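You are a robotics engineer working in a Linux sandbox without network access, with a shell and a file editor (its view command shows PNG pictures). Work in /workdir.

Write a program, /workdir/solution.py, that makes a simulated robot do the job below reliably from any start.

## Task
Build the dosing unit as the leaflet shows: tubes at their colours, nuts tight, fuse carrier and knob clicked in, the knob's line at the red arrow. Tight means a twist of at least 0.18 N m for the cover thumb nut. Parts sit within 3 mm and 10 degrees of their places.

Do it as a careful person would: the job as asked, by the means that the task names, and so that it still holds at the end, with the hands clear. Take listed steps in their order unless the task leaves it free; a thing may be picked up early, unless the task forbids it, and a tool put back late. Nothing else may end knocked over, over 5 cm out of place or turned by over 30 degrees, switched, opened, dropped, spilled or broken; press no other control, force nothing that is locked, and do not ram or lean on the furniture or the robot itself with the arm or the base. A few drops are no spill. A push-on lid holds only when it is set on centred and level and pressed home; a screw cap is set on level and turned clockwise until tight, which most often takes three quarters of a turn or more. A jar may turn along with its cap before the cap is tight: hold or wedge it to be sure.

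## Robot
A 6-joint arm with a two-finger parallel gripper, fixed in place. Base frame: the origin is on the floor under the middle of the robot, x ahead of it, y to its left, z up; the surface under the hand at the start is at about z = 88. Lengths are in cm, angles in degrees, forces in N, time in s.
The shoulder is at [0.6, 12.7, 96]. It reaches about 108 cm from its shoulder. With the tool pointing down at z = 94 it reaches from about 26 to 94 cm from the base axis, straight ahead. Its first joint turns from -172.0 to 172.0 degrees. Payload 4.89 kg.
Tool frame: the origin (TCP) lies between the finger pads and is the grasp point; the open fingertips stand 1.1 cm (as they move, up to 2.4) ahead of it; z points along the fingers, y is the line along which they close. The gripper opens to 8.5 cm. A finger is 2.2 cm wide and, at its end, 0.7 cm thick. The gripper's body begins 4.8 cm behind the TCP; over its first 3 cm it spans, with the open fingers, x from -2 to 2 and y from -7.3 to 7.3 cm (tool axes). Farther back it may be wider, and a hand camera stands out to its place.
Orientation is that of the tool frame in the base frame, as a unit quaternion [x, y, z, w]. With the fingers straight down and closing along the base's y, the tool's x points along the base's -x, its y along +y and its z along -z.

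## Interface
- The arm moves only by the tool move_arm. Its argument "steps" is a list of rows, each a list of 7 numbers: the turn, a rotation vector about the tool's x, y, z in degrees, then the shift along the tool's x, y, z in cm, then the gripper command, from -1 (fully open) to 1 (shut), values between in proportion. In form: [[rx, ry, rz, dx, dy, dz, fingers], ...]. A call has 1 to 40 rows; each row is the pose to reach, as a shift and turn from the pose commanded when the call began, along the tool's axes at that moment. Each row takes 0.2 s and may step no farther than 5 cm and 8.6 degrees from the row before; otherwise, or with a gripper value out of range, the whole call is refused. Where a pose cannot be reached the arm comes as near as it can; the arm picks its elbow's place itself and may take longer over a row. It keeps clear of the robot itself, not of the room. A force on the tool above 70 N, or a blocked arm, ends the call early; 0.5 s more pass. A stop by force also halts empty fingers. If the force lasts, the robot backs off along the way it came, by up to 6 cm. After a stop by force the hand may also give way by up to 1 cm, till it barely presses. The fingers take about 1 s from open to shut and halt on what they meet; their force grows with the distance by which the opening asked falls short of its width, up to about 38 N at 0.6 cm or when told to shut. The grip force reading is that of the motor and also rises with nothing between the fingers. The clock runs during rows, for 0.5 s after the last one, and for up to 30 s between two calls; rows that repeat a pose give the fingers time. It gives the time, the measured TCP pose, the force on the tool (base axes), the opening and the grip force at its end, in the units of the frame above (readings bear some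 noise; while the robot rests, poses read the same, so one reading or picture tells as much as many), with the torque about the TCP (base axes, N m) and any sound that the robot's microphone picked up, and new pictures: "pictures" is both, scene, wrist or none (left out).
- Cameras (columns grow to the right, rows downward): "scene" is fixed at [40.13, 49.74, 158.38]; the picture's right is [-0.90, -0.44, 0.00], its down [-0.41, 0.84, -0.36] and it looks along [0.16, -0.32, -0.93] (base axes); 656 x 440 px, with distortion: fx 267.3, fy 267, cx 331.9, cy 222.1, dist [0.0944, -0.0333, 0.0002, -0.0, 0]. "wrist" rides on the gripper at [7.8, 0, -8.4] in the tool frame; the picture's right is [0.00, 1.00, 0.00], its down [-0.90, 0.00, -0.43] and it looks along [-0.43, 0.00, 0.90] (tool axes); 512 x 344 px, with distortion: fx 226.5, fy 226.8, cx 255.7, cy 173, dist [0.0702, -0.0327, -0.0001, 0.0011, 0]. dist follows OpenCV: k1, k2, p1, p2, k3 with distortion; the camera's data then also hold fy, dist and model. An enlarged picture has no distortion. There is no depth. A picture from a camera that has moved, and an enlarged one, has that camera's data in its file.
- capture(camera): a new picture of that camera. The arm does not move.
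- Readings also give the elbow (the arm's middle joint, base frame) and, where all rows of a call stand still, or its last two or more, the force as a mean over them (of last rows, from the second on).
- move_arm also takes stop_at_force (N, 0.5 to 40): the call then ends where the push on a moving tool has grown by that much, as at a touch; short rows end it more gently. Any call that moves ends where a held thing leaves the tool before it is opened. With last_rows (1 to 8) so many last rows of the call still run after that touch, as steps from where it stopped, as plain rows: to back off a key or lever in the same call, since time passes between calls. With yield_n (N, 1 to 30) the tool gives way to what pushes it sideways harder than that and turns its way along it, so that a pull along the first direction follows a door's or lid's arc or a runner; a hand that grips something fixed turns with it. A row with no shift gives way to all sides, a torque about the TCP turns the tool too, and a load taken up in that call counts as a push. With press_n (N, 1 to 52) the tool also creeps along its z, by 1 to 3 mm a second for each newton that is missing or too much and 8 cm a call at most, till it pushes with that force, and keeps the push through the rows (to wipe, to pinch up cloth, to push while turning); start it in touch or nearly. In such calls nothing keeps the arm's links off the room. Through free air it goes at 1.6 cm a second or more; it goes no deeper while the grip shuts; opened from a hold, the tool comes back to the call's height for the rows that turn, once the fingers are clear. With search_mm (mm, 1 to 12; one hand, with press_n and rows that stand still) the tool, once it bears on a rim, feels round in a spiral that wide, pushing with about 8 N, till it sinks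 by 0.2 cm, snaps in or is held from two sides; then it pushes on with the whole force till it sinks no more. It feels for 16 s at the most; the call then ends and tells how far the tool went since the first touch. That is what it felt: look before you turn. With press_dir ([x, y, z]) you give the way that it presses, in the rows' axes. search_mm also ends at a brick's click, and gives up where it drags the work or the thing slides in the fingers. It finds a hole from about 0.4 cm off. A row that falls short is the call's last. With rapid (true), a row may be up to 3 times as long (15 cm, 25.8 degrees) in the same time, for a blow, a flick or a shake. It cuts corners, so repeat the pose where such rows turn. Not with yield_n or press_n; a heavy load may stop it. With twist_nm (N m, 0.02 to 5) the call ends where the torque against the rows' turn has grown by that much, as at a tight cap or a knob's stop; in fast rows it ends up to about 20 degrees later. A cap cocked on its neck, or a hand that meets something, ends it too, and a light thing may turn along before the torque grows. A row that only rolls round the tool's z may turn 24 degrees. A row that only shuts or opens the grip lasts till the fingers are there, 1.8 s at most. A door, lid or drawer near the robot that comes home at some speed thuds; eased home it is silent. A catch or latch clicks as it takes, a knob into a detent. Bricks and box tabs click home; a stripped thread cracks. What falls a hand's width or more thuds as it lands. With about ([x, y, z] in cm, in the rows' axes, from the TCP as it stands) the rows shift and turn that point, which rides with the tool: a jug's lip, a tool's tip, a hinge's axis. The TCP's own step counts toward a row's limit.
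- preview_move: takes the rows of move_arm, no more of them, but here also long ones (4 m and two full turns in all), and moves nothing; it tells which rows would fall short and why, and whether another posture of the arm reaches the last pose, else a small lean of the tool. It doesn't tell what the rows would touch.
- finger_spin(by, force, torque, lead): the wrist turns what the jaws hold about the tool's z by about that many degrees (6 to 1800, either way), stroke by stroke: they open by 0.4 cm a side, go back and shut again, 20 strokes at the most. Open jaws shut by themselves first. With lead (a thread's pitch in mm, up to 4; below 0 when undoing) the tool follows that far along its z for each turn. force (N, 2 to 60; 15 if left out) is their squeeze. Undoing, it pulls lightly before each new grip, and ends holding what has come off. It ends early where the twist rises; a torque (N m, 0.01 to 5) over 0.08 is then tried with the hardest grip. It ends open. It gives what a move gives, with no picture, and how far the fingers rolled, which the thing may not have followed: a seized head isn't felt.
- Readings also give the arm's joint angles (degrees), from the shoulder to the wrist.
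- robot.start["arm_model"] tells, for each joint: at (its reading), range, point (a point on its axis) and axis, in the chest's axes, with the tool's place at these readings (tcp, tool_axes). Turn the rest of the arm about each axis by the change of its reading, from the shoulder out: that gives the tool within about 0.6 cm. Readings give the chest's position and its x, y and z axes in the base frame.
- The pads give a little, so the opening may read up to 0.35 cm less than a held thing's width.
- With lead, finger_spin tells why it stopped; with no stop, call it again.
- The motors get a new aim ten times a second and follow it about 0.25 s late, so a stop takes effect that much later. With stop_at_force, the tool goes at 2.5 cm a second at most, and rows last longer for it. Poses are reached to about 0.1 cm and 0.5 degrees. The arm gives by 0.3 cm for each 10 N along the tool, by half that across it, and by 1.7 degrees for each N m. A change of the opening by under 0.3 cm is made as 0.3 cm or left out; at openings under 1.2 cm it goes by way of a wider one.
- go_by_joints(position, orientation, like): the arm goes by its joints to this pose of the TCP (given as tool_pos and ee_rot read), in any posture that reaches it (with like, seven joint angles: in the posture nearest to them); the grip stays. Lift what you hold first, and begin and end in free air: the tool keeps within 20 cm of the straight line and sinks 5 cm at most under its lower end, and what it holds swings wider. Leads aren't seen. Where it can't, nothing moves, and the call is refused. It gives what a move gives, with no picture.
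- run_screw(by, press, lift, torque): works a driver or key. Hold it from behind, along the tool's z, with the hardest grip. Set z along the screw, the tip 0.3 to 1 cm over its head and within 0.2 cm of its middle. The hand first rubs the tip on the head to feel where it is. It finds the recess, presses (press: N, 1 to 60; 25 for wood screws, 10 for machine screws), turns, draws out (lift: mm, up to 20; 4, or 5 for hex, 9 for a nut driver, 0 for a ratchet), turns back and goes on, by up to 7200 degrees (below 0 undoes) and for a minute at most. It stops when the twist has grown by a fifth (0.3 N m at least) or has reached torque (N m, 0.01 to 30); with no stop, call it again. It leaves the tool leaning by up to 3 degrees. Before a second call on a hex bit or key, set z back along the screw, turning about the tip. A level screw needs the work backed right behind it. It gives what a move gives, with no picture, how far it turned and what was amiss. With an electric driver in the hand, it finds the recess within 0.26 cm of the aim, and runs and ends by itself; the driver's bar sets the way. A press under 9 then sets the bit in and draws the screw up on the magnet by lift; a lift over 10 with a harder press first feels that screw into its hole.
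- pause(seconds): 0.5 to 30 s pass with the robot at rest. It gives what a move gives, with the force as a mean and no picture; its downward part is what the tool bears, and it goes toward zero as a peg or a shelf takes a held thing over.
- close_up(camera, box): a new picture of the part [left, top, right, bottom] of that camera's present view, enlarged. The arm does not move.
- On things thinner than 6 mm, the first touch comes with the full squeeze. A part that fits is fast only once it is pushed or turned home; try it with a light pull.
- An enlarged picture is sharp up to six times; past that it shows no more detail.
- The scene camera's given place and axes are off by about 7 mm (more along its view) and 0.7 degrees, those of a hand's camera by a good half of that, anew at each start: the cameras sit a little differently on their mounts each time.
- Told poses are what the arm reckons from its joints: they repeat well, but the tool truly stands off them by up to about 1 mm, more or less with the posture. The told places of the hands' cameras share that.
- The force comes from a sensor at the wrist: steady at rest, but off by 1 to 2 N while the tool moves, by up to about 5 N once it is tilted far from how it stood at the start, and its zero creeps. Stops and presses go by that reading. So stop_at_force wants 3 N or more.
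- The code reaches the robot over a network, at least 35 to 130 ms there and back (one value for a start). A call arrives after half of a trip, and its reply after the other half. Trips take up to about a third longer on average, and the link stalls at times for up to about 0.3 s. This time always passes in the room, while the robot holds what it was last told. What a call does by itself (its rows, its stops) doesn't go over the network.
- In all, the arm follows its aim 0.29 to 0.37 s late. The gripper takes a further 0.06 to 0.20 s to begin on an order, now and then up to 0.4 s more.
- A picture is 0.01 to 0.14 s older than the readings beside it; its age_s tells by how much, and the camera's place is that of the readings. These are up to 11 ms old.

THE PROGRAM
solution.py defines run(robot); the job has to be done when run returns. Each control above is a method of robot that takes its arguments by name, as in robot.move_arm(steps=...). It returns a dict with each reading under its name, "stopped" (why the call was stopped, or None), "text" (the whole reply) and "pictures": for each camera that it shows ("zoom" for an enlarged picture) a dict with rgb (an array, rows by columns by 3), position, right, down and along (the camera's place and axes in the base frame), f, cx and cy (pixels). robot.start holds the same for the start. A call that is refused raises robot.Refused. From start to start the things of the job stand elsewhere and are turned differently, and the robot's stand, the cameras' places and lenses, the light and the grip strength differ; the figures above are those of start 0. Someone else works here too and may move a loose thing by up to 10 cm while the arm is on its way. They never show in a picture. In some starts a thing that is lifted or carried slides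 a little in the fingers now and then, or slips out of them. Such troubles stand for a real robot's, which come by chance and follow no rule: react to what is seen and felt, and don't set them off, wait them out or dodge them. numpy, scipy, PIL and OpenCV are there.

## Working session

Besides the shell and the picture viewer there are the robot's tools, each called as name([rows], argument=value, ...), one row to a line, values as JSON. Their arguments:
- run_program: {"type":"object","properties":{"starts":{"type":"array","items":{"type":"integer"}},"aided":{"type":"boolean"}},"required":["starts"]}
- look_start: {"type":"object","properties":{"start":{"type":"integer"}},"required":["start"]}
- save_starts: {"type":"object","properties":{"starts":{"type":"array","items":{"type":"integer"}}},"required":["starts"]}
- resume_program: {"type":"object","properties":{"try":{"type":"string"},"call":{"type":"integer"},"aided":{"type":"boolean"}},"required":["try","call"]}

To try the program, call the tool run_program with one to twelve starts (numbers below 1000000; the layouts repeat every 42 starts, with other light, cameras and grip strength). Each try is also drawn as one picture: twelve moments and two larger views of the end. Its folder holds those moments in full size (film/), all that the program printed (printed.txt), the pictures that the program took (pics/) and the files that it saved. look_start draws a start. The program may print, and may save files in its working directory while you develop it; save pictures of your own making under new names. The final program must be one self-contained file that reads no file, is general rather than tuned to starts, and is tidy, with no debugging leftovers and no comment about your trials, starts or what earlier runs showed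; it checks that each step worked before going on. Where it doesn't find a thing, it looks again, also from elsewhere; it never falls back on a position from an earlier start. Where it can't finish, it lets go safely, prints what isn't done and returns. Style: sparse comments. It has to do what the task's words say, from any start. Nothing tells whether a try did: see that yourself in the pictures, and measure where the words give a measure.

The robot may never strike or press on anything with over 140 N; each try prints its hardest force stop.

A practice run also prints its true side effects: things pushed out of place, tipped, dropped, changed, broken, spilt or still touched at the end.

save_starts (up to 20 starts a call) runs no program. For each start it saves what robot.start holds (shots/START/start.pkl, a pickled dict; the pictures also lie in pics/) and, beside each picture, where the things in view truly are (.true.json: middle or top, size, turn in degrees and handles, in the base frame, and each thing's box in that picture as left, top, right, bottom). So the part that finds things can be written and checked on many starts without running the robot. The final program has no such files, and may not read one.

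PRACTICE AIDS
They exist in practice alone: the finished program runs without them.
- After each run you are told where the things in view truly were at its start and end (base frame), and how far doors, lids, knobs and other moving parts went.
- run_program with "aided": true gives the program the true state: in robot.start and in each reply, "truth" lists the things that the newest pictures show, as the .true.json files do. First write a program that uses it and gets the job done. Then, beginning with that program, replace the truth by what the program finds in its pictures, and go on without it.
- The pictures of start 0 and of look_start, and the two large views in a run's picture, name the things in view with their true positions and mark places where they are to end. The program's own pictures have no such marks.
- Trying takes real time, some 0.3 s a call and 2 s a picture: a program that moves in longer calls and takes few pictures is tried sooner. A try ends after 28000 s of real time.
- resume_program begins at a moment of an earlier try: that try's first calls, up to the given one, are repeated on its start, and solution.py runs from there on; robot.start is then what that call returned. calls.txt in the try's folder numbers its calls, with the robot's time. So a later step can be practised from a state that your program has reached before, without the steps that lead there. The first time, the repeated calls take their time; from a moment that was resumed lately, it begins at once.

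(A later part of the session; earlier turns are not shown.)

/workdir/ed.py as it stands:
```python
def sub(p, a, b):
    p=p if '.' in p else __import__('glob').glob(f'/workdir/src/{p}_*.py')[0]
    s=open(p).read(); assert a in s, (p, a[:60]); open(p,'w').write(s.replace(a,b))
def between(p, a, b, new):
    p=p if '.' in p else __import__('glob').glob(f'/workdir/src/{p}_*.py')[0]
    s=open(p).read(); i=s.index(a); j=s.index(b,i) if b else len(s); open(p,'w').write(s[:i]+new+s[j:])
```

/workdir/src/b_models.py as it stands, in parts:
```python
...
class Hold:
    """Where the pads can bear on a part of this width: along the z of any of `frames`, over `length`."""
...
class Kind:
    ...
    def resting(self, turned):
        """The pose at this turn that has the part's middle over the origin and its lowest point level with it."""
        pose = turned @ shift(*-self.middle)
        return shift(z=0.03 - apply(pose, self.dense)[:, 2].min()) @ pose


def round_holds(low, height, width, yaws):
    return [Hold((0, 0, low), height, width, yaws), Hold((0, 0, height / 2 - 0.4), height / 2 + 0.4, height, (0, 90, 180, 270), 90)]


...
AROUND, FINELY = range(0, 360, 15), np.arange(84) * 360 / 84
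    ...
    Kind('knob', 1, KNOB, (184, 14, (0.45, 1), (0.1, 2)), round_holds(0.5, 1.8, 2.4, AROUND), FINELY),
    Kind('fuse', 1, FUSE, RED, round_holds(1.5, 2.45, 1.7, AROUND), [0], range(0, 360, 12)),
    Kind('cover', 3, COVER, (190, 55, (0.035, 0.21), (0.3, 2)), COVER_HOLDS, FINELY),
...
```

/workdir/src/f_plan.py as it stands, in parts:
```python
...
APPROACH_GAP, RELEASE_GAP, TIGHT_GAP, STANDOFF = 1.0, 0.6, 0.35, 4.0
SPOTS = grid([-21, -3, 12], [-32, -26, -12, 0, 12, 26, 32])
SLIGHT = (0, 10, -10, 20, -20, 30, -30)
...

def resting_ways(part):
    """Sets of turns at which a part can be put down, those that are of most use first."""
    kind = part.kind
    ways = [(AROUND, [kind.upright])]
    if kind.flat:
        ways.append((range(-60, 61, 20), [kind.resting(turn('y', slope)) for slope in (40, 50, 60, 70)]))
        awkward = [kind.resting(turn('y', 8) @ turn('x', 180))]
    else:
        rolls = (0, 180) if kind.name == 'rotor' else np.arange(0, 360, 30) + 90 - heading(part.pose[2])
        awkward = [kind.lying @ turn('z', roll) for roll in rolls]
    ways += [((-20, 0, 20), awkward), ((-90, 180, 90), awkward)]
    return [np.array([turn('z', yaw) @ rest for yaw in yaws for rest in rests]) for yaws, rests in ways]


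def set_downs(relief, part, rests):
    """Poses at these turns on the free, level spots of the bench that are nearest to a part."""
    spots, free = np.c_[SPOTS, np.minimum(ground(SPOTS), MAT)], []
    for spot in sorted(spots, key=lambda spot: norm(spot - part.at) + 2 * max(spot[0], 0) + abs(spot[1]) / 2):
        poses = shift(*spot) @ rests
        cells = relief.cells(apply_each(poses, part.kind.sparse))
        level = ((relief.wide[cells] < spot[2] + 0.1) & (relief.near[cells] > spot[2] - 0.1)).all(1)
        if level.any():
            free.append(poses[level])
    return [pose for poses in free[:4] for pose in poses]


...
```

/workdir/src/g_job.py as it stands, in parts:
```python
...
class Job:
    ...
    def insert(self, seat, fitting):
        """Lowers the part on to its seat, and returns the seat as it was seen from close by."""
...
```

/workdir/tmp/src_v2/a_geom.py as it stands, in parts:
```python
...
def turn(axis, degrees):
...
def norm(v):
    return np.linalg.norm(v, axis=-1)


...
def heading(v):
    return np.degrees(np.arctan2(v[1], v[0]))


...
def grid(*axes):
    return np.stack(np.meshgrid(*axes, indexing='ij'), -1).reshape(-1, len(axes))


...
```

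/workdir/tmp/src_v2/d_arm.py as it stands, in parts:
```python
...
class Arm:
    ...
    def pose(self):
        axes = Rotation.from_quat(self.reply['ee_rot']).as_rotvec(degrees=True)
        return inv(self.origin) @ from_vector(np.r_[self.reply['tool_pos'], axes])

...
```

```bash
cd /workdir && cat src/c_vision.py; cat hooks.py dev.py load.py tmp/t2.py tmp/t4.py
```

```text
# ---------------------------------------------------------------- fitting models to pictures


def sample(image, uv, mode=cv2.INTER_LINEAR):
    return cv2.remap(image, np.float32(uv), None, mode)


class View:
    """An undistorted picture with its camera and the (solids, pose) pairs that block its sight."""

    def __init__(self, picture, origin=np.eye(4), mount=np.eye(4), blockers=()):
        axes = Rotation.from_matrix(np.array([picture[k] for k in ('right', 'down', 'along')]).T)
        told = from_vector(np.r_[picture['position'], axes.as_rotvec(degrees=True)])
        self.camera, self.blockers = inv(origin) @ told @ mount, list(blockers)
        self.rgb, self.f, self.centre = picture['rgb'], picture['f'], np.array([picture['cx'], picture['cy']])
        self.size = np.array(self.rgb.shape[1::-1])
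        self.smooth = cv2.GaussianBlur(np.float32(self.rgb), (0, 0), 1.0)
        self.gx, self.gy = cv2.Sobel(self.smooth, -1, 1, 0) / 8, cv2.Sobel(self.smooth, -1, 0, 1) / 8
        self.light = cv2.GaussianBlur(self.smooth.mean(2), (0, 0), 3) + 40

    @property
    def eye(self):
        return self.camera[:3, 3]

    def project(self, points):
        p = apply(inv(self.camera), points)
        return p[..., :2] / np.maximum(p[..., 2:], 1e-3) * self.f + self.centre

    def scale(self, point):
        """Pixels per cm at this point."""
        return self.f / norm(point - self.eye)

    def on_plane(self, pixel, z):
        ray = self.camera[:3, :3] @ np.r_[(pixel - self.centre) / self.f, 1]
        return self.eye + ray * (z - self.eye[2]) / min(ray[2], -1e-3)

    def colours(self, points):
        return sample(self.smooth, self.project(points)[None])

    def sees(self, points):
        uv = self.project(points)
        seen = ((uv > 4) & (uv < self.size - 5)).all(1)
        for solids, pose in self.blockers:
            seen[seen] = ~hidden(solids, apply(inv(pose), points[seen]), apply(inv(pose), self.eye))
        return seen

    def outline(self, solids, pose, spacing=5):
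        """The model's edges that face the camera, in its own frame."""
        eye = apply(inv(pose), self.eye)
        edges = np.vstack([s.edges(eye, spacing / self.scale(pose[:3, 3])) for s in solids if s.drawn])
        return edges[~hidden(solids, edges[:, :3], eye)]

    def normals(self, edges, pose):
        uv = self.project(apply(pose, edges[:, :3]))
        along = unit(self.project(apply(pose, edges[:, :3] + 0.01 * edges[:, 3:])) - uv)
        return uv, np.c_[-along[:, 1], along[:, 0]]

    def offsets(self, uv, normal, reach):
        """Distance in pixels to the likeliest edge along each normal, and that edge's strength."""
        steps, along = span(reach + 1, 0.5), np.c_[normal[:, 1], -normal[:, 0]]
        line = uv[:, None] + steps[:, None] * normal[:, None]
        gx, gy = (sum(sample(g, line + k * along[:, None], cv2.INTER_CUBIC) for k in (-1.5, 0, 1.5)) / 3
                  for g in (self.gx, self.gy))
        across, askew = (norm(gx * d[:, None, :1] + gy * d[:, None, 1:]) for d in (normal, along))
        strength = ((across - 1.5 * askew) / (sample(self.light, line) + 1e-3))[:, 1:-1]
        before, middle, after = across[:, :-2], across[:, 1:-1], across[:, 2:]
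        strength[(middle <= before) | (middle < after) | (strength < 0.012)] = 0
        best = np.arange(len(uv)), np.argmax(np.sqrt(strength) * np.exp(-0.85 * (steps[1:-1] / reach) ** 2), 1)
        a, b, c = before[best], middle[best], after[best]
        return steps[best[1] + 1] + np.clip(0.25 * (a - c) / (a - 2 * b + c - 1e-9), -0.5, 0.5), strength[best]

    def measure(self, solids, pose, reach):
        """Edge offsets, their weights, and their derivatives by the model's and the camera's pose."""
        edges = self.outline(solids, pose)
        edges = edges[self.sees(apply(pose, edges[:, :3]))]
        if not len(edges):
            return np.zeros(0), np.zeros(0), np.zeros((0, 12))
        uv, normal = self.normals(edges, pose)
        offset, strength = self.offsets(uv, normal, reach)
        relative = inv(self.camera) @ pose
        p = apply(relative, edges[:, :3])
        by_point = self.f / p[:, 2:] * np.c_[normal, -(normal * p[:, :2]).sum(1) / p[:, 2]]
        by_model = by_point @ relative[:3, :3]
        slope = np.c_[by_model, np.radians(np.cross(edges[:, :3], by_model)), -by_point, -np.radians(np.cross(p, by_point))]
        return offset, strength, slope

    def support(self, solids, pose):
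        """The share of the model's edges in sight that the picture bears out."""
        tolerance = 0.6 + 0.02 * self.scale(pose[:3, 3])
        offset, strength, _ = self.measure(solids, pose, 2 * tolerance)
        return np.sum((strength > 0) & (np.abs(offset) < tolerance)) / (len(offset) + 2)


def weights(offset, strength, reach):
    return np.minimum(strength / 0.06, 1) / (1 + (4 * offset / reach) ** 2) ** 2


def fit(solids, pose, view, spread, reach=0.3, frame=None):
    """Refines a pose that is good to `reach`; `spread` is how far it may shift and turn in `frame`."""
    frame = pose if frame is None else frame
    inside, moved, prior = inv(frame) @ pose, np.zeros(6), np.diag(np.array(spread, float) ** -2)
    carry = np.array([to_vector(inv(inside) @ from_vector(1e-4 * e) @ inside) / 1e-4 for e in np.eye(6)]).T
    for share in (1, 0.8, 0.6, 0.4, 0.25, 0.15, 0, 0):
        pixels = max(2.5, share * reach * view.scale(pose[:3, 3]))
        offset, strength, slope = view.measure(solids, pose, pixels)
        J = slope[:, :6] @ carry
        weighted = J.T * weights(offset, strength, pixels) * (2.5 / pixels) ** 2
        moved += np.linalg.solve(prior + weighted @ J, weighted @ offset - prior @ moved)
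        pose = frame @ from_vector(moved) @ inside
    return pose


def fit_mount(pose, views):
    """The unit's pose and the wrist camera's error of mounting, from views at several tilts."""
    H, g = np.diag(np.array([2, 2, 2, 0.001, 0.001, 2, 1, 1, 1, 1, 1, 1]) ** -2.0), np.zeros(12)
    jitter = np.diag(np.array([0.03, 0.03, 0.03, 0.1, 0.1, 0.1]) ** -2.0)
    for view in views:
        for _, seen in scan(UNIT, [pose @ shift(z=z) for z in span(0.8, 0.4)], view, 1.5)[:1]:
            seen = fit(UNIT, seen, view, [0.5, 0.5, 0.5, 1, 1, 1], 0.4)
            offset, strength, slope = view.measure(UNIT, seen, 2.5)
            own = slope.T * weights(offset, strength, 2.5) * 10 @ slope
            own -= own[:, 6:] @ np.linalg.solve(own[6:, 6:] + jitter, own[6:])
            H, g = H + own, g + own[:, :6] @ to_vector(inv(pose) @ seen)
    step = np.linalg.solve(H, g)
    return pose @ from_vector(step[:6]), from_vector(step[6:])


def edge_field(image, blur):
    """Edge directions as doubled-angle vectors, about 1 long on any clear edge."""
    image = cv2.GaussianBlur(image, (0, 0), blur)
    gx, gy = cv2.Sobel(image, -1, 1, 0) / 8, cv2.Sobel(image, -1, 0, 1) / 8
    xx, yy, xy = (gx * gx).sum(2), (gy * gy).sum(2), (gx * gy).sum(2)
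    size, faint = np.sqrt(xx + yy) + 1e-6, 0.05 * (image.mean(2) + 40) / np.hypot(1.3, blur)
    return np.float32(np.dstack([xx - yy, 2 * xy]) / (size * (size + faint))[..., None])


def doubled(normals):
    return np.c_[normals[:, 0] ** 2 - normals[:, 1] ** 2, 2 * normals[:, 0] * normals[:, 1]]


def scan(solids, poses, view, reach, step=0.15, axes=np.eye(3)[:2]):
    """These poses, each at its best shift along the axes, with their scores, best first."""
    field = edge_field(view.smooth, 0.5 * step * view.scale(poses[0][:3, 3]))
    shifts, found = grid(*[span(reach, step)] * len(axes)) @ axes, []
    for pose in poses:
        edges = view.outline(solids, pose, max(3, 0.35 * view.scale(pose[:3, 3])))
        count = len(edges)
        edges = edges[view.sees(apply(pose, edges[:, :3]))]
        if len(edges) > 8:
            values = sample(field, view.project(apply(pose, edges[:, :3]) + shifts[:, None]))
            score = (values * doubled(view.normals(edges, pose)[1])).sum((1, 2)) / (max(len(edges), count / 2) + 5)
            found.append((score.max(), shift(*shifts[score.argmax()]) @ pose))
    return sorted(found, key=lambda f: -f[0])


def scan_all_turns(kind, view, point):
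    """Poses of a part that lies anyhow about a point, with their scores, best first."""
    cell, half, reach = max(norm(kind.sparse - kind.middle).max() / 20, 0.12), 32, 12
    ray = point - view.eye
    right = unit(np.cross(view.camera[:3, 1], ray))
    axes = dict(right=right, down=np.cross(unit(ray), right), along=unit(ray))
    steps = span((half + reach) * cell, cell / 3)
    plane = point + grid(steps, steps) @ [axes['down'], right]
    patch = View(dict(axes, position=view.eye, f=norm(ray) / cell, cx=0, cy=0,
                      rgb=sample(view.smooth, view.project(plane).reshape(len(steps), -1, 2))))
    seen = ndimage.minimum_filter(view.sees(plane).reshape(len(steps), -1), 9)
    field = (edge_field(patch.smooth, 1.7) * seen[..., None])[::3, ::3]
    windows = np.lib.stride_tricks.sliding_window_view(field, (2 * reach + 1,) * 2, (0, 1))
    shifted = windows.reshape(-1, (2 * reach + 1) ** 2)
    # Rolls about the line of sight and changes of distance are complex factors on the outline.
    factors, found = np.outer(np.exp(1j * np.radians(range(0, 360, 6))), [0.93, 1, 1.07, 1.15]).reshape(-1, 1), []
    for pitch in (pitch for pitch in range(6, 180, 12) if abs(pitch - 90) > 20 or not kind.flat):
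        for yaw in kind.looks[::int(len(kind.looks) / 32 / np.sin(np.radians(pitch))) + 1]:
            model = turn('y', pitch) @ turn('z', yaw) @ shift(*-kind.middle)
            pose = patch.camera @ shift(z=norm(ray)) @ model
            uv, normal = (v @ [1, 1j] for v in patch.normals(patch.outline(kind.solids, pose, 1.5), pose))
            at, values = (factors * uv).ravel(), (factors / abs(factors) * normal) ** 2 / (len(uv) + 15)
            row, column = (np.int32(np.clip(np.round(v) + half, 0, 2 * half)) for v in (at.imag, at.real))
            index = 2 * (row * (2 * half + 1) + column)[:, None] + [0, 1]
            scores = sparse.csr_matrix((np.float32(values.view(float)).ravel(), index.ravel(), np.arange(len(factors) + 1) * 2 * len(uv)),
                                       (len(factors), len(shifted))) @ shifted
            k, i, j = np.unravel_index(scores.argmax(), (len(factors), *windows.shape[3:]))
            place = shift(*np.array([(j - reach) * cell, (i - reach) * cell, norm(ray)]) / abs(factors[k]))
            found.append((scores.max(), patch.camera @ place @ turn('z', np.angle(factors[k, 0], True)) @ model))
    return sorted(found, key=lambda f: -f[0])


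def peaks(score, least, spacing):
    found = np.argwhere((score > least) & (score == ndimage.maximum_filter(score, spacing)))
    return found[np.argsort(-score[tuple(found.T)])]


def spot_outlines(view, outlines, z, least, cell=0.15):
    """Places on a level plane where one of these flat outlines shows."""
    axis = span(36, cell)
    plane = (grid(axis, axis, [z]) + [*view.eye[:2], 0]).reshape(len(axis), -1, 3)
    uv = view.project(plane)
    inside = ndimage.minimum_filter(((uv > 0) & (uv < view.size - 1)).all(2), 7)
    window = ndimage.find_objects(np.uint8(inside))[0]
    field, best = edge_field(sample(view.smooth, uv[window]), 1.0) * inside[window][..., None], 0
    for edges in outlines:
        cells = np.int32(np.round(edges[:, :2] / cell))
        half = np.abs(cells).max()
        kernel = np.zeros((2 * half + 1, 2 * half + 1, 2), np.float32)
        np.add.at(kernel, tuple(cells.T + half), doubled(edges[:, 3:5] * [1, -1]) / len(edges))
        best = np.maximum(best, sum(cv2.filter2D(field[..., k], -1, kernel[..., k], borderType=cv2.BORDER_CONSTANT)
                                    for k in (0, 1)))
    return [plane[window][i, j] for i, j in peaks(best, least, 2 * half)[:25]]


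def tinted(image, colour):
    """Which pixels of a white-balanced image have this colour."""
    hue, saturation, value = cv2.split(cv2.cvtColor(image, cv2.COLOR_RGB2HSV))
    middle, tolerance, (s0, s1), (v0, v1) = colour
    return (np.abs(wrap(hue - middle)) <= tolerance) & (s0 <= saturation) & (saturation <= s1) & (v0 <= value) & (value <= v1)


def spot_unit(view, height):
    """Where the dark pump housings on their light case match the picture best."""
    cell = 0.5
    xs, ys = np.arange(-10.5, 5.1, cell), span(17, cell)
    plan = grid(xs, ys, [0.5])
    dark = np.any([solid.contains(plan) for solid in bodies(UNIT)], 0)
    template = cv2.GaussianBlur(np.float32(~dark).reshape(len(xs), -1), (0, 0), 1.2)
    axis = span(110, cell)
    floor, grey, found = grid(axis, axis, [1]), view.smooth.mean(2), []
    for yaw in range(-90, 91, 5):
        frame = shift(z=height) @ turn('z', yaw)
        image = sample(grey, view.project(apply(frame, floor)).reshape(len(axis), -1, 2))
        score = cv2.matchTemplate(cv2.GaussianBlur(image, (0, 0), 0.8), template, cv2.TM_CCOEFF_NORMED)
        score[cv2.matchTemplate(np.float32(image == 0), np.ones_like(template), cv2.TM_CCORR) > 0.2 * template.size] = 0
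        i, j = np.unravel_index(score.argmax(), score.shape)
        found.append((score[i, j], frame @ shift(axis[i] - xs[0], axis[j] - ys[0])))
    return max(found, key=lambda f: f[0])
import os, traceback
cv2.setNumThreads(1)
SKIP_TURN = False
DROP_P = 0.0
GO_ON = True
RESUME = None
RNG = np.random.default_rng(); PEND = [None]
N = [0]; EVENTS = []; T0 = time.time()
LOGF = open('log.txt', 'w', buffering=1)
def log(*a): print(*a, file=LOGF)
def keep(**k):
    with open('views.pkl', 'ab') as f: pickle.dump(dict(n=N[0], **k), f)
class Spy:
    def __init__(s, robot):
        s.r = robot; s.start = robot.start; s.Refused = robot.Refused
    def __getattr__(s, name):
        def call(**kw):
            cut = None
            if name == 'move_arm' and PEND[0] is not None:
                st = kw['steps']; cut = int(PEND[0] * len(st)); PEND[0] = None
                kw['steps'] = st[:cut] + [[*x[:6], 1 - 2 * min(JOB.arm.width + 1.5, 8.5) / 8.5] for x in (st + st[-1:] * 2)[cut:cut + 3]]
            t0 = time.time(); r = getattr(s.r, name)(**kw); N[0] += 1
            if cut is not None: r['text'] += '\nTEST left the tool'; r['stopped'] = 'test'
            if name not in ('close_up', 'capture'):
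                known = ('chest', 'elbow', 'joint', 'ee_rot', 'mean force', 'time_s', 'tool_pos', 'ft_force', 'wrist_torque', 'gripper_width', 'grasp_force')
                extra = ' | '.join(l.split('; the commanded')[0] for l in r['text'].split('\n') if not l.startswith(known))
                T = inv(JOB.arm.origin) @ from_vector(np.r_[r['tool_pos'], Rotation.from_quat(r['ee_rot']).as_rotvec(degrees=True)])
                log(f"  #{N[0]} ({time.time()-t0:.0f}s) t{r['time_s']:.0f}", *(f'{k[:6]}={len(v) if k == "steps" else v}' for k, v in kw.items()), T[:3, 3], f"y{wrap(heading(T[:,1])-90):.0f} l{180-tilt(T):.0f} j{r['joint angles'][-1]:.0f} F{r['ft_force']} M{r['wrist_torque'][2]} w{r['gripper_width']} g{r['grasp_force']}", extra)
            return r
        return call
def snap(view, items, tag, **k):
    cv2.imwrite(f'o{N[0]:04d}_{tag.split()[0]}.jpg', overlay(view, items, tag=f'{N[0]} {tag}'), [1, 80])
    keep(tag=tag, png=cv2.imencode('.png', view.rgb)[1], camera=view.camera, f=view.f, centre=view.centre, tool=JOB.arm.pose, w=JOB.arm.width, fitted=[(p.kind.name, p.pose) for p in JOB.fitted], white=JOB.finder.white, **k)
def hook(cls):
    def deco(f):
        old = getattr(cls, f.__name__)
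        setattr(cls, f.__name__, lambda self, *a, **k: f(self, lambda *b, **c: old(self, *b, **c), *a, **k))
    return deco
def pv(T): return f'{T[:3,3]} yaw{heading(T[:,0]) if tilt(T)<60 else heading(-T[:,2]):.1f} tilt{tilt(T):.1f}'
@hook(Finder)
def examine(self, old, kind, view, lead, astray):
    p = old(kind, view, lead, astray); log('examine', N[0], kind.name, lead.round(1), pv(p.pose) if p.support else '', f'{p.support:.2f}')
    snap(view, [p.model] if p.support else [], f'ex_{kind.name} {p.support:.2f}', kind=kind.name, lead=lead, pose=p.pose, loose=[(q.kind.name, q.pose) for q in JOB.loose]); return p
@hook(Finder)
def examine_anyhow(self, old, kind, view, lead, *a):
    p = old(kind, view, lead, *a); log('anyhow', N[0], kind.name, pv(p.pose) if p.support else '', f'{p.support:.2f}')
    if p.support > .4: cv2.imwrite(f'o{N[0]:04d}_any.jpg', overlay(view, [p.model], tag=f'{N[0]} any {p.support:.2f} t{tilt(p.pose):.0f}'), [1, 80])
    return p
@hook(Finder)
def leads(self, old, kind, view, known, astray):
    r = old(kind, view, known, astray)
    if astray:
        im = view.rgb[:, :, ::-1].copy()
        for q in r: cv2.circle(im, (int(q[0]), int(q[1])), 9, (255, 0, 255), 1)
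        cv2.imwrite(f'o{self.gl:04d}_gl.jpg', im)
        keep(tag='gl', kind=kind.name, png=cv2.imencode('.png', view.rgb)[1], camera=view.camera, f=view.f, centre=view.centre, tool=JOB.arm.pose, w=JOB.arm.width, fitted=[], white=self.white)
    return r
@hook(Job)
def insert(self, old, *a):
    if self.may_drop: self.may_drop = False; PEND[0] = RNG.uniform(0.1, 0.95)
    return old(*a)
@hook(Job)
def look(self, old, *a):
    self.view = old(*a); return self.view
@hook(Job)
def glance(self, old, *a):
    self.finder.gl = N[0] + 1; log('glance', N[0] + 1, [k.name for k in KINDS.values() if self.missing(k)]); return old(*a)
@hook(Job)
def choose(self, old, *a):
    p = old(*a)
    if p is NO_PLAN: log('plan NONE', [q.at for q in a[0]]); return p
    T = p.part.pose @ p.grip
    log('plan', f'{p.cost:.1f} w{p.width}', p.part.at, f'yaw{wrap(heading(T[:,1])-90):.0f} lean{180-tilt(T):.0f} tip', apply(p.grip, (0, 0, fingertip(p.width))), '->', pv(p.goal)); return p
@hook(Job)
def measure_hold(self, old):
    h = self.held; v = old(); k = h.kind
    d = np.r_[apply(self.held.pose, k.middle) - apply(h.pose, k.middle), to_vector(self.held.pose @ inv(h.pose))[3:]]
    log('hold', N[0], k.name, d, round(self.held.support, 2))
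    if norm(d[:3]) > .25 or abs(d[4]) > 4: EVENTS.append(f'{N[0]}:{k.name} slid {norm(d[:3]):.1f}/{d[4]:.0f}')
    b = v.blockers; v.blockers = b[:-1]
    snap(v, [(k.solids, self.arm.pose @ self.held.pose)], f'hold_{k.name} {self.held.support:.2f}', kind=k.name, before=h.pose, after=self.held.pose); v.blockers = b
    return v
@hook(Job)
def unit_error(self, old, view, place):
    e = old(view, place); log('unit', to_vector(inv(place) @ e @ place)[:3], round(view.support(UNIT, e), 2)); return e
@hook(Job)
def lower(self, old, *a, **k):
    r = old(*a, **k); log('lowered', round(r, 2)); return r
@hook(Job)
def seated(self, old, kind, seat):
    if SKIP_TURN and kind.name == 'nut': seat = shift(z=.55) @ seat
    try: return old(kind, seat)
    finally:
        v = self.view; s, p = v.blockers.pop() if v.blockers[-1][0] is kind.solids else (kind.solids, seat); su = v.support(s, p)
        log('seated', N[0], kind.name, to_vector(inv(seat) @ p), round(su, 2)); snap(v, [(s, p)], f'seat_{kind.name} {su:.2f}', kind=kind.name, seat=seat, pose=p)
@hook(Job)
def tighten(self, old, seat):
    if SKIP_TURN:
        return self.release()
    return old(seat)
@hook(Job)
def install(self, old, name, seat):
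    self.step += 1
    if self.step <= self.skip: return self.fitted[min(self.step, len(self.fitted)) - 1].pose
    log('=====', name, seat[:3, 3], 'call', N[0], f'real {time.time()-T0:.0f} cpu {time.process_time():.0f}')
    keep(tag='state', name=name, step=self.step, study=self.study, origin=self.arm.origin, mount=self.arm.mount, white=self.finder.white, loose=[(p.kind.name, p.pose, p.support) for p in self.loose], fitted=[(p.kind.name, p.pose) for p in self.fitted])
    self.doing = name; self.may_drop = RNG.random() < DROP_P
    try: return old(name, seat)
    except Stuck as e:
        if not GO_ON: raise
        log('STUCK', N[0], e); EVENTS.append(f'{N[0]}:STUCK {e}'); self.recover(); self.fitted.append(Part(KINDS[name], shift(90, 90, -20))); return seat
@hook(Job)
def study_unit(self, old):
    self.step = self.skip = 0
    if not RESUME:
        self.study = old(); log('study', self.study, to_vector(self.arm.origin)); return self.study
    with open(f'/workdir/runs/{RESUME[0]}/views.pkl', 'rb') as f:
        while True:
            try: r = pickle.load(f)
            except EOFError: break
            if r['n'] > RESUME[1]: break
            if r['tag'] == 'state': s = r
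    self.arm.origin, self.arm.mount, self.finder, self.skip = s['origin'], s['mount'], Finder(s['white']), s['step'] - 1
    self.loose, self.fitted = ([Part(KINDS[n], *p) for n, *p in s[k]] for k in ('loose', 'fitted'))
    self.study = s['study']; return self.study
def _mishap(self, text):
    Exception.__init__(self, text); log('MISHAP', N[0], text); EVENTS.append(f'{N[0]}:{getattr(JOB, "doing", "")}: {"TESTDROP" if "TEST" in JOB.arm.reply["text"] else text}')
Mishap.__init__ = _mishap
def run(robot):
    global JOB
    JOB = Job(Spy(robot)); end = 'DONE'
    try: JOB.build(); JOB.leave()
    except Exception as e:
        log(traceback.format_exc()[-900:]); end = repr(e)
    log('END', end, len(JOB.fitted), EVENTS, f'real {time.time()-T0:.0f} cpu {time.process_time():.0f}')
    print(' ' * 3000, end, len(JOB.fitted), len(EVENTS))
# ---- dev helpers (not part of the final program)
import pickle, time
np.set_printoptions(suppress=True, linewidth=170, precision=2)
def overlay(view, items, z=2, tag=''):
    im = cv2.resize(view.rgb[:, :, ::-1], None, fx=z, fy=z, interpolation=cv2.INTER_CUBIC)
    for solids, pose in items:
        e = view.outline(solids, pose); e = e[view.sees(apply(pose, e[:, :3]))]
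        if not len(e): continue
        tol = 0.6 + 0.02 * view.scale(pose[:3, 3])
        uv, n = view.normals(e, pose); d, s = view.offsets(uv, n, 2 * tol)
        for p, h in zip(uv, (s > 0) & (abs(d) < tol)):
            cv2.circle(im, tuple((((p + .5) * z - .5) * 16).round().astype(int)), 20, (0, 255, 0) if h else (0, 0, 255), -1, cv2.LINE_AA, 4)
    cv2.putText(im, tag, (4, im.shape[0] - 12), 0, 1.3, (255, 0, 255), 3)
    return im
import glob,sys
sys.path.insert(0,'/workdir'); sys.path.insert(0,'/workdir/tmp')
for _p in sorted(glob.glob('/workdir/src/*.py'))+['/workdir/dev.py']:
    exec(compile(open(_p).read(),_p,'exec'))
from mont import mont
def undist(p):
    K=np.array([[p['f'],0,p['cx']],[0,p['fy'],p['cy']],[0,0,1]]); K2=K.copy(); K2[1,1]=p['f']
    return {**p,'rgb':cv2.undistort(p['rgb'],K,np.array(p['dist']),None,K2)}
def true_unit(s):
    from lay2 import frame
    R,o,t,a=frame(s%42)
    return shift(*o,94)@turn('z',a)@shift(-3.55,2.04)
def toolT(e):
    T=shift(*e['p']); T[:3,:3]=Rotation.from_quat(e['q']).as_matrix(); return T
def survey(run):
    L=pickle.load(open(run+'/log.pkl','rb')); info=[e for e in L if 'unit' in e][0]; U,M=info['unit'],info['mount']
    import os; f=run.replace('runs/','tmp/cal_')+'.pkl'
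    if os.path.exists(f): U,M=pickle.load(open(f,'rb'))
    es=[e for e in L if e.get('cam')=='wrist' and 'dist' not in e['pic']]
    return U,M,[View(e['pic'],U,M,[(hand(e['w']),inv(U)@toolT(e))]) for e in es],es
def truths(es,U):
    seen={}
    for e in es:
        for t in e['truth'] or []:
            if 'centre' in t: seen[(t['name'],tuple(np.round(t['centre'],0)))]={**t,'u':apply(inv(U),t['centre'])}
    return [t for k,t in sorted(seen.items())]
def getwhite(v,U):
    P=(grid([-10.3,-9.3],[-15,-12,-9,-2,0,2,9,12,15],[0]))
    return np.median(sample(v.smooth,v.project(P[v.sees(P)])[None])[0],0)
def records(run):
    with open(f'/workdir/runs/{run}/views.pkl','rb') as f:
        while True:
            try: yield pickle.load(f)
            except EOFError: return
def viewof(r):
    C=r['camera']
    return View(dict(rgb=cv2.imdecode(r['png'],1),position=C[:3,3],right=C[:3,0],down=C[:3,1],along=C[:3,2],f=r['f'],cx=r['centre'][0],cy=r['centre'][1]),
                blockers=[(hand(r['w']),r['tool']),(UNIT,np.eye(4))]+[(KINDS[n].solids,p) for n,p in r['fitted']])
exec(open('/workdir/load.py').read())
import types
J=Job.__new__(Job); J.loose=[]; J.fitted=[]; J.held=None; J.failed=[]; J.arm=types.SimpleNamespace(shoulder=np.array([-68,5,2.]),pose=down((0,0,12),0))
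def desc(T): return f'y{wrap(heading(T[:,1])-90):.0f}t{180-tilt(T):.0f}'
seats={'rotor':shift(0,0,.06),'roller':shift(1.8,0,.41),'nut':shift(STUD,0,2.9),'knob':shift(*KNOB_AT,.2),'fuse':shift(*FUSE_AT),'cover':shift(0,0,2.6),'blue tube':shift(0,0,.8)}
for name,seat in seats.items():
    k=KINDS[name]; fi=FITTINGS[name.split()[-1]]
    for nm,R in (('up',np.eye(4)),('side',turn('x',90)@turn('z',0 if name=='rotor' else 37)),('flip',turn('x',180))):
        if k.flat and nm=='side': continue
        P=shift(11,3,0)@turn('z',int(sys.argv[1]))@turn('y',(11 if name=='cover' else 6 if k.flat else 0)*(nm=='flip'))@R@shift(*-k.middle); P[2,3]+=MAT+.03-apply(P,k.dense)[:,2].min()
        if k.flat: P=shift(-33)@shift(z=-1.2)@P
        part=Part(k,P); out=[]
        for it in range(5):
            t=time.time(); p=J.choose([part],[seat@turn('z',a) for a in fi.turns])
            if p is NO_PLAN: out.append(f'NONE {time.time()-t:.0f}s'); break
            out.append(f'w{p.width} c{p.cost:.0f} {desc(part.pose@p.grip)}>{desc(p.goal@p.grip)} T{tilt(p.goal):.0f} {time.time()-t:.0f}s')
            if within(p.goal,seat,1,360): break
            part=Part(k,p.goal if not(k.flat and 20<tilt(p.goal)<90) else shift(*p.goal[:2,3],ground(p.goal[:3,3]))); part.astray=True
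        print(name,nm,' | '.join(out))
exec(open('/workdir/load.py').read())
import types,json
from lay2 import frame
J=Job.__new__(Job); J.loose=[]; J.fitted=[]; J.held=None; J.failed=[]
def desc(T): return f'y{wrap(heading(T[:,1])-90):.0f}t{180-tilt(T):.0f}'
seats={'rotor':shift(0,0,.06),'roller':shift(1.8,0,.41),'nut':shift(STUD,0,2.9),'knob':shift(*KNOB_AT,.2),'fuse':shift(*FUSE_AT),'cover':shift(0,-11.8,2.6),'blue tube':shift(0,0,.8)}
def parts_of(s):
    U=true_unit(s); out=[]
    for t in frame(s)[2]:
        n={'rotor':'rotor','roller':'roller','cartridge':'blue tube','cover':'cover','nut':'nut'}[t['name'].split()[-1]]; k=KINDS[n]
        c=apply(inv(U),t['centre']); yaw=t['yaw']-heading(U[:,0])+90
        mid=(k.dense.min(0)+k.dense.max(0))/2
        P=shift(*c[:2],ground(c))@turn('z',yaw)@shift(-mid[0],0,0)
        if k.flat and abs(c[2]-mid[2]-P[2,3])>.09:
            T=tippings(k,P)
            if T: P=min(T,key=lambda T:abs(apply(T,mid)[2]-c[2]))
        out.append(Part(k,P))
    return U,out
if __name__=='__main__':
  for s in range(42):
    U,J.loose=parts_of(s); J.arm=types.SimpleNamespace(shoulder=apply(inv(U),SHOULDER),pose=down((0,0,12),0),origin=U)
    for part in J.loose:
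        k=part.kind; seat=seats[k.name]; t=time.time()
        p=J.choose([part],[seat@turn('z',a) for a in FITTINGS[k.name.split()[-1]].turns])
        if p is NO_PLAN: print(s,k.name,part.at.round(1),f'yaw{heading(part.pose[:,0]):.0f} t{tilt(part.pose):.0f} NONE')
        elif p.cost>4.5 or not within(p.goal,seat,1,360): print(s,k.name,part.at.round(1),f'yaw{heading(part.pose[:,0]):.0f} t{tilt(part.pose):.0f} w{p.width} c{p.cost:.1f} {desc(part.pose@p.grip)}',within(p.goal,seat,1,360),f'{time.time()-t:.0f}s')
```

```bash
cd /workdir && export OMP_NUM_THREADS=1 OPENBLAS_NUM_THREADS=1; (python3 tmp/t2.py 50 > tmp/o50.txt &  python3 tmp/t2.py 150 > tmp/o150.txt; wait); cat tmp/o50.txt; echo; cat tmp/o150.txt; grep -n "def choose" -A62 tmp/src_v2/g_job.py | head -120
```

```text
rotor up w1.6 c1 y50t0>y0t0 T0 0s
rotor side w2 c21 y-130t0>y70t0 T90 4s | w2 c26 y70t0>y70t0 T90 3s | w2 c26 y70t0>y70t0 T90 3s | w2 c26 y70t0>y70t0 T90 3s | w2 c26 y70t0>y70t0 T90 4s
rotor flip NONE 20s
roller up w1.78 c1 y-10t0>y0t0 T0 0s
roller side w1.67 c22 y-130t7>y70t7 T90 2s | w1.67 c27 y70t7>y70t7 T90 2s | w1.67 c27 y70t7>y70t7 T90 2s | w1.67 c27 y70t7>y70t7 T90 2s | w1.67 c27 y70t7>y70t7 T90 2s
roller flip NONE 10s
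nut up w2.5 c0 y-10t0>y-20t0 T0 0s
nut side w1.4 c22 y-130t7>y70t7 T90 3s | w1.4 c27 y70t7>y70t7 T90 2s | w1.4 c27 y70t7>y70t7 T90 2s | w1.4 c27 y70t7>y70t7 T90 3s | w1.4 c27 y70t7>y70t7 T90 3s
nut flip w2.5 c45 y110t30>y-90t60 T90 2s | w2.5 c19 y-90t30>y-135t60 T0 2s | w2.5 c0 y5t0>y40t0 T0 0s
knob up w2.4 c0 y-10t0>y-60t0 T0 0s
knob side w1.8 c22 y-130t7>y70t7 T90 3s | w1.8 c27 y70t7>y70t7 T90 2s | w1.8 c27 y70t7>y70t7 T90 2s | w1.8 c27 y70t7>y70t7 T90 2s | w1.8 c27 y70t7>y70t7 T90 3s
knob flip w2.4 c44 y-100t30>y-90t60 T90 3s | w2.4 c18 y-90t30>y-165t60 T0 2s | w2.4 c0 y0t0>y135t0 T0 0s
fuse up w1.7 c0 y-10t0>y-15t0 T0 0s
fuse side w2.45 c22 y-130t8>y70t8 T90 2s | w2.45 c27 y70t7>y70t7 T90 2s | w2.45 c27 y70t7>y70t7 T90 2s | w2.45 c27 y70t7>y70t7 T90 2s | w2.45 c27 y70t7>y70t7 T90 2s
fuse flip NONE 9s
cover up w1.2 c0 y-40t0>y-90t0 T0 0s
cover flip w8.4 c34 y50t34>y140t65 T70 2s | w1.2 c1 y-90t0>y-90t0 T0 0s
blue tube up w1.4 c0 y-40t0>y-90t0 T0 0s
blue tube flip w7.98 c31 y-130t39>y-40t65 T70 2s | w1.4 c0 y-90t0>y-90t0 T0 0s

rotor up w1.6 c1 y-30t0>y0t0 T0 0s
rotor side w4.1 c14 y-120t30>y-165t60 T0 2s | w1.6 c1 y-75t0>y0t0 T0 0s
rotor flip w4.8 c41 y-120t30>y-90t60 T90 5s | w4.1 c20 y-90t30>y-165t60 T0 2s | w1.6 c1 y-75t0>y0t0 T0 0s
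roller up w1.78 c1 y0t0>y0t0 T0 0s
roller side w1.78 c17 y-120t31>y-120t60 T0 2s | w1.78 c1 y0t0>y0t0 T0 0s
roller flip NONE 10s
nut up w2.5 c0 y-10t0>y-20t0 T0 0s
nut side w2.5 c18 y-120t32>y-80t60 T0 2s | w2.5 c0 y40t0>y40t0 T0 0s
nut flip NONE 11s
knob up w2.4 c0 y0t0>y-150t0 T0 0s
knob side w2.4 c15 y-120t31>y-120t60 T0 2s | w2.4 c4 y-60t30>y105t30 T0 1s
knob flip w2.4 c65 y-90t30>y-90t60 T90 10s | w2.4 c18 y-90t30>y-165t60 T0 2s | w2.4 c0 y0t0>y-135t0 T0 0s
fuse up w1.7 c0 y0t0>y0t0 T0 0s
fuse side w1.7 c15 y-120t31>y-120t60 T0 1s | w1.7 c0 y0t0>y15t0 T0 0s
fuse flip NONE 10s
cover up w1.2 c1 y60t0>y-90t0 T0 0s
cover flip w8.4 c36 y-30t34>y0t65 T70 2s | w1.2 c1 y-90t0>y-90t0 T0 0s
blue tube up w1.4 c1 y60t0>y-90t0 T0 0s
blue tube flip w0.85 c35 y-30t6>y-160t8 T172 3s | w7.98 c36 y20t37>y120t65 T70 2s | w1.4 c1 y-90t0>y-90t0 T0 0s
168:    def choose(self, kind, parts, seats):
169-        """A plan that takes one of the parts to a seat, or else to a spot where it is easier to take."""
170-        on_unit = [part for part in parts if part.at[2] > -1]
171-        tool, reliefs = self.arm.pose, [(self.relief(part), part) for part in on_unit or parts]
172-        plans = [best_plan(relief, part, kind.holds[0], (0,) if kind.name == 'nut' else SLIGHT, seats, tool)
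173-                 for relief, part in reliefs if tilt(part.pose) < 50]
174-        for relief, part in reliefs:
175-            for rests, hold in itertools.product(self.resting_ways(part), kind.holds):
176-                if all(plan is NO_PLAN for plan in plans):
177-                    plans = [best_plan(relief, part, hold, STEEP, self.set_downs(relief, part, rests), tool)]
178-        return min(plans, key=lambda plan: plan.cost)
179-
180-    def approach(self, kind, seats):
181-        """Goes over a part of this kind and returns a plan made from a fresh look at it."""
182-        self.survey(lambda: any(part.sure for part in self.known(kind)), kind, (0,) if self.known(kind) else (0, 90, -90))
183-        if not self.known(kind):
184-            raise Stuck(f'no {kind.name} is in sight')
185-        plan = self.choose(kind, self.known(kind), seats)
186-        for _ in range(4):
187-            if plan is NO_PLAN:
188-                self.loose = [part for part in self.loose if part.kind is not kind]
189-                raise Mishap('there is no room to take it')
190-            self.travel(backed(plan.part.pose @ plan.grip, STANDOFF), min(plan.width + (5 if kind.flat else 3), OPEN))
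191-            self.loose.remove(plan.part)
192-            self.last_seen = plan.part.at
193-            part = self.inspect(kind, plan.part.at, plan.part.astray, [plan.part.pose])
194-            if part is None:
195-                raise Mishap('it is no longer there')
196-            plan = self.choose(kind, [part], seats)
197-            if plan is not NO_PLAN and within(self.arm.pose, backed(part.pose @ plan.grip, STANDOFF), 1.2, 22):
198-                return plan
199-        raise Mishap('it looks different from every side')
200-
201-    def grasp(self, plan):
202-        arm, pose = self.arm, plan.part.pose @ plan.grip
203-        self.failed.append(pose)
204-        arm.move(backed(pose, 2.5), width=plan.width + APPROACH_GAP, rest=1)
205-        if not arm.move(pose, stop_at_force=8) and not within(arm.pose, pose, 0.3, 5):
206-            raise Mishap('the fingers met something')
207-        arm.move(width=0, rest=2)
208-        if abs(arm.width - plan.width) > 0.35:
209-            raise Mishap('the fingers did not close on it')
210-        self.failed.pop()
211-        self.loose.remove(plan.part)
212-        self.held = Part(plan.part.kind, inv(arm.pose) @ plan.part.pose)
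213-        if not self.move(shift(z=STANDOFF) @ pose, step=1.5):
214-            raise Mishap('it did not come up')
215-
216-    def release(self):
217-        arm, self.held = self.arm, None
218-        arm.move(width=min(arm.width + RELEASE_GAP, OPEN), rest=2)
219-        arm.move(backed(arm.pose, np.clip(12 - arm.pose[2, 3], 0, STANDOFF)), step=1.5)
220-
221-    def measure_hold(self):
222-        """Sees how the part now lies between the pads, and returns the view."""
223-        arm, kind = self.arm, self.held.kind
224-        pads, expected = arm.pose @ shift(z=fingertip(arm.width) - 0.6), arm.pose @ self.held.pose
225-        view = self.look(apply(expected, (0, 0, 0.5)), kind.zoom)
226-        turns = span(8, 4) if kind.name in ('nut', 'knob') else [0]
227-        swung = [pads @ turn('y', a) @ inv(pads) @ expected @ turn('z', b) for a in span(36, 3 if kind.flat else 6) for b in turns]
228-        guesses = [expected] + distinct(scan(kind.solids, swung, view, 1.2, 0.12, pads[:3, ::2].T), 1)
229-        for _, pose in scan(kind.solids, [expected @ turn('z', b) for b in turns], view, 0.18, 0.06, pads[:3, :2].T)[:1]:
230-            guesses[0] = pose
```

```bash
cd /workdir && export OMP_NUM_THREADS=1 OPENBLAS_NUM_THREADS=1; cat > tmp/e1.py <<'EOF'
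from ed import *
between('f','def resting_ways(part):','def set_downs(', '''def resting_ways(part):
    """Sets of turns at which a part can be put down, those that are of most use first."""
    kind = part.kind
    if kind.flat:
        halfway = [kind.resting(turn('y', slope)) for slope in (45, 60)]
    else:
        rolls = (0, 180) if kind.name == 'rotor' else np.arange(0, 360, 30) + 90 - heading(part.pose[2])
        halfway = [kind.lying @ turn('z', roll) for roll in rolls]
    inverted = [kind.resting(turn('y', 8 * kind.flat) @ turn('x', 180))]
    ways = [(AROUND, [kind.upright])] + [(yaws, rests) for rests in (halfway, inverted) for yaws in (SLIGHT, (-90, 90, 180))]
    return [np.array([turn('z', yaw) @ rest for yaw in yaws for rest in rests]) for yaws, rests in ways]


''')
sub('f',"SPOTS = grid([-21, -3, 12], [-32, -26, -12, 0, 12, 26, 32])","SPOTS = grid([-21, -3], [-32, -26, -12, 0, 12, 26, 32])")
sub('f',"norm(spot - part.at) + 2 * max(spot[0], 0) + abs(spot[1]) / 2","norm(spot - part.at) + abs(spot[1]) / 2")
sub('b',"round_holds(1.5, 2.45, 1.7, AROUND), [0]","round_holds(1.5, 2.45, 1.7, AROUND) + [Hold((0, 0, 0), 0.7, 1.3, AROUND)], [0]")
EOF
python3 -c "import sys; sys.path.insert(0,'.'); exec(open('tmp/e1.py').read())"; cat ed.py; (python3 tmp/t2.py 50 > tmp/o50.txt &  python3 tmp/t2.py 150 > tmp/o150.txt; wait); cat tmp/o50.txt; echo; cat tmp/o150.txt
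```

```text
def sub(p, a, b):
    p=p if '.' in p else __import__('glob').glob(f'/workdir/src/{p}_*.py')[0]
    s=open(p).read(); assert a in s, (p, a[:60]); open(p,'w').write(s.replace(a,b))
def between(p, a, b, new):
    p=p if '.' in p else __import__('glob').glob(f'/workdir/src/{p}_*.py')[0]
    s=open(p).read(); i=s.index(a); j=s.index(b,i) if b else len(s); open(p,'w').write(s[:i]+new+s[j:])
rotor up w1.6 c1 y50t0>y0t0 T0 1s
rotor side w2 c21 y-130t0>y60t0 T90 6s | w4.1 c19 y-30t30>y90t60 T0 4s | w1.6 c1 y0t0>y0t0 T0 0s
rotor flip w4.8 c48 y-40t0>y-60t0 T180 11s | w4.8 c32 y120t60>y-160t30 T90 5s | w4.1 c19 y20t30>y90t60 T0 3s | w1.6 c1 y0t0>y0t0 T0 0s
roller up w1.78 c1 y-10t0>y0t0 T0 1s
roller side w1.67 c22 y-130t7>y60t7 T90 5s | w1.78 c22 y-30t31>y90t60 T0 2s | w1.78 c1 y15t0>y0t0 T0 1s
roller flip w1.78 c51 y-10t0>y-30t0 T180 6s | w1.78 c57 y0t0>y0t0 T180 23s | w1.78 c57 y0t0>y0t0 T180 20s | w1.78 c57 y0t0>y0t0 T180 23s | w1.78 c57 y0t0>y0t0 T180 21s
nut up w2.5 c0 y-10t0>y-20t0 T0 0s
nut side w1.4 c22 y-130t7>y60t7 T90 5s | w2.5 c20 y-30t31>y90t60 T0 3s | w2.5 c0 y10t0>y-20t0 T0 0s
nut flip w2.5 c44 y110t30>y90t60 T90 4s | w2.5 c26 y-90t0>y-150t0 T90 4s | w2.5 c18 y30t30>y75t60 T0 3s | w2.5 c0 y-5t0>y-20t0 T0 0s
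knob up w2.4 c0 y-10t0>y-60t0 T0 1s
knob side w1.8 c22 y-130t7>y60t7 T90 5s | w2.4 c20 y-30t31>y90t60 T0 3s | w2.4 c0 y-0t0>y-30t0 T0 1s
knob flip w2.4 c30 y80t45>y150t45 T90 3s | w2.4 c17 y-30t30>y90t60 T0 3s | w2.4 c0 y-0t0>y-120t0 T0 1s
fuse up w1.7 c0 y-10t0>y-15t0 T0 1s
fuse side w2.45 c22 y-130t8>y60t8 T90 6s | w1.7 c20 y-30t31>y90t60 T0 3s | w1.7 c0 y-0t0>y-30t0 T0 1s
fuse flip w1.3 c27 y80t45>y150t45 T90 5s | w1.7 c17 y-30t30>y90t60 T0 3s | w1.7 c0 y-0t0>y-30t0 T0 1s
cover up w1.2 c0 y-40t0>y-90t0 T0 0s
cover flip w8.4 c35 y50t34>y160t75 T60 4s | w1.2 c1 y-90t0>y-90t0 T0 0s
blue tube up w1.4 c0 y-40t0>y-90t0 T0 0s
blue tube flip w7.98 c32 y50t39>y160t75 T60 5s | w1.4 c1 y90t0>y90t0 T0 0s

rotor up w1.6 c1 y-30t0>y0t0 T0 1s
rotor side w4.1 c14 y-120t30>y165t60 T0 4s | w1.6 c1 y75t0>y0t0 T0 0s
rotor flip w4.8 c41 y-120t30>y-180t60 T90 8s | w4.8 c26 y0t0>y150t0 T90 7s | w4.1 c19 y-30t30>y-90t60 T0 4s | w1.6 c1 y0t0>y0t0 T0 0s
roller up w1.78 c1 y0t0>y0t0 T0 1s
roller side w1.78 c17 y60t46>y30t45 T0 2s | w1.78 c1 y15t0>y0t0 T0 1s
roller flip w1.78 c51 y0t0>y-120t0 T180 6s | w1.78 c57 y0t0>y0t0 T180 22s | w1.78 c57 y0t0>y0t0 T180 22s | w1.78 c57 y0t0>y0t0 T180 21s | w1.78 c57 y0t0>y0t0 T180 21s
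nut up w2.5 c0 y-10t0>y-20t0 T0 0s
nut side w2.5 c18 y-120t32>y160t60 T0 2s | w2.5 c0 y-0t0>y-20t0 T0 0s
nut flip w2.5 c51 y-10t0>y-130t0 T180 6s | w2.5 c37 y-90t60>y-160t30 T90 3s | w2.5 c18 y20t30>y90t60 T0 3s | w2.5 c0 y-10t0>y20t0 T0 0s
knob up w2.4 c0 y0t0>y-150t0 T0 1s
knob side w2.4 c15 y-120t31>y150t60 T0 3s | w2.4 c0 y0t0>y-105t0 T0 1s
knob flip w2.4 c50 y0t0>y-120t0 T180 7s | w2.4 c35 y-90t60>y-160t30 T90 3s | w2.4 c18 y20t30>y90t60 T0 3s | w2.4 c0 y-0t0>y30t0 T0 1s
fuse up w1.7 c0 y0t0>y0t0 T0 0s
fuse side w1.7 c15 y-120t31>y-180t60 T0 3s | w1.7 c0 y0t0>y30t0 T0 1s
fuse flip w1.3 c28 y-90t45>y-30t45 T90 5s | w1.7 c17 y-30t30>y90t60 T0 3s | w1.7 c0 y-0t0>y-30t0 T0 1s
cover up w1.2 c1 y60t0>y-90t0 T0 0s
cover flip w8.4 c58 y-30t11>y-150t8 T172 19s | w8.4 c41 y30t37>y150t75 T60 3s | w1.2 c1 y-90t0>y-90t0 T0 0s
blue tube up w1.4 c1 y60t0>y-90t0 T0 0s
blue tube flip w0.85 c49 y-30t6>y-150t8 T172 7s | w7.98 c37 y30t37>y-180t75 T60 4s | w1.4 c1 y-90t0>y-90t0 T0 0s
```

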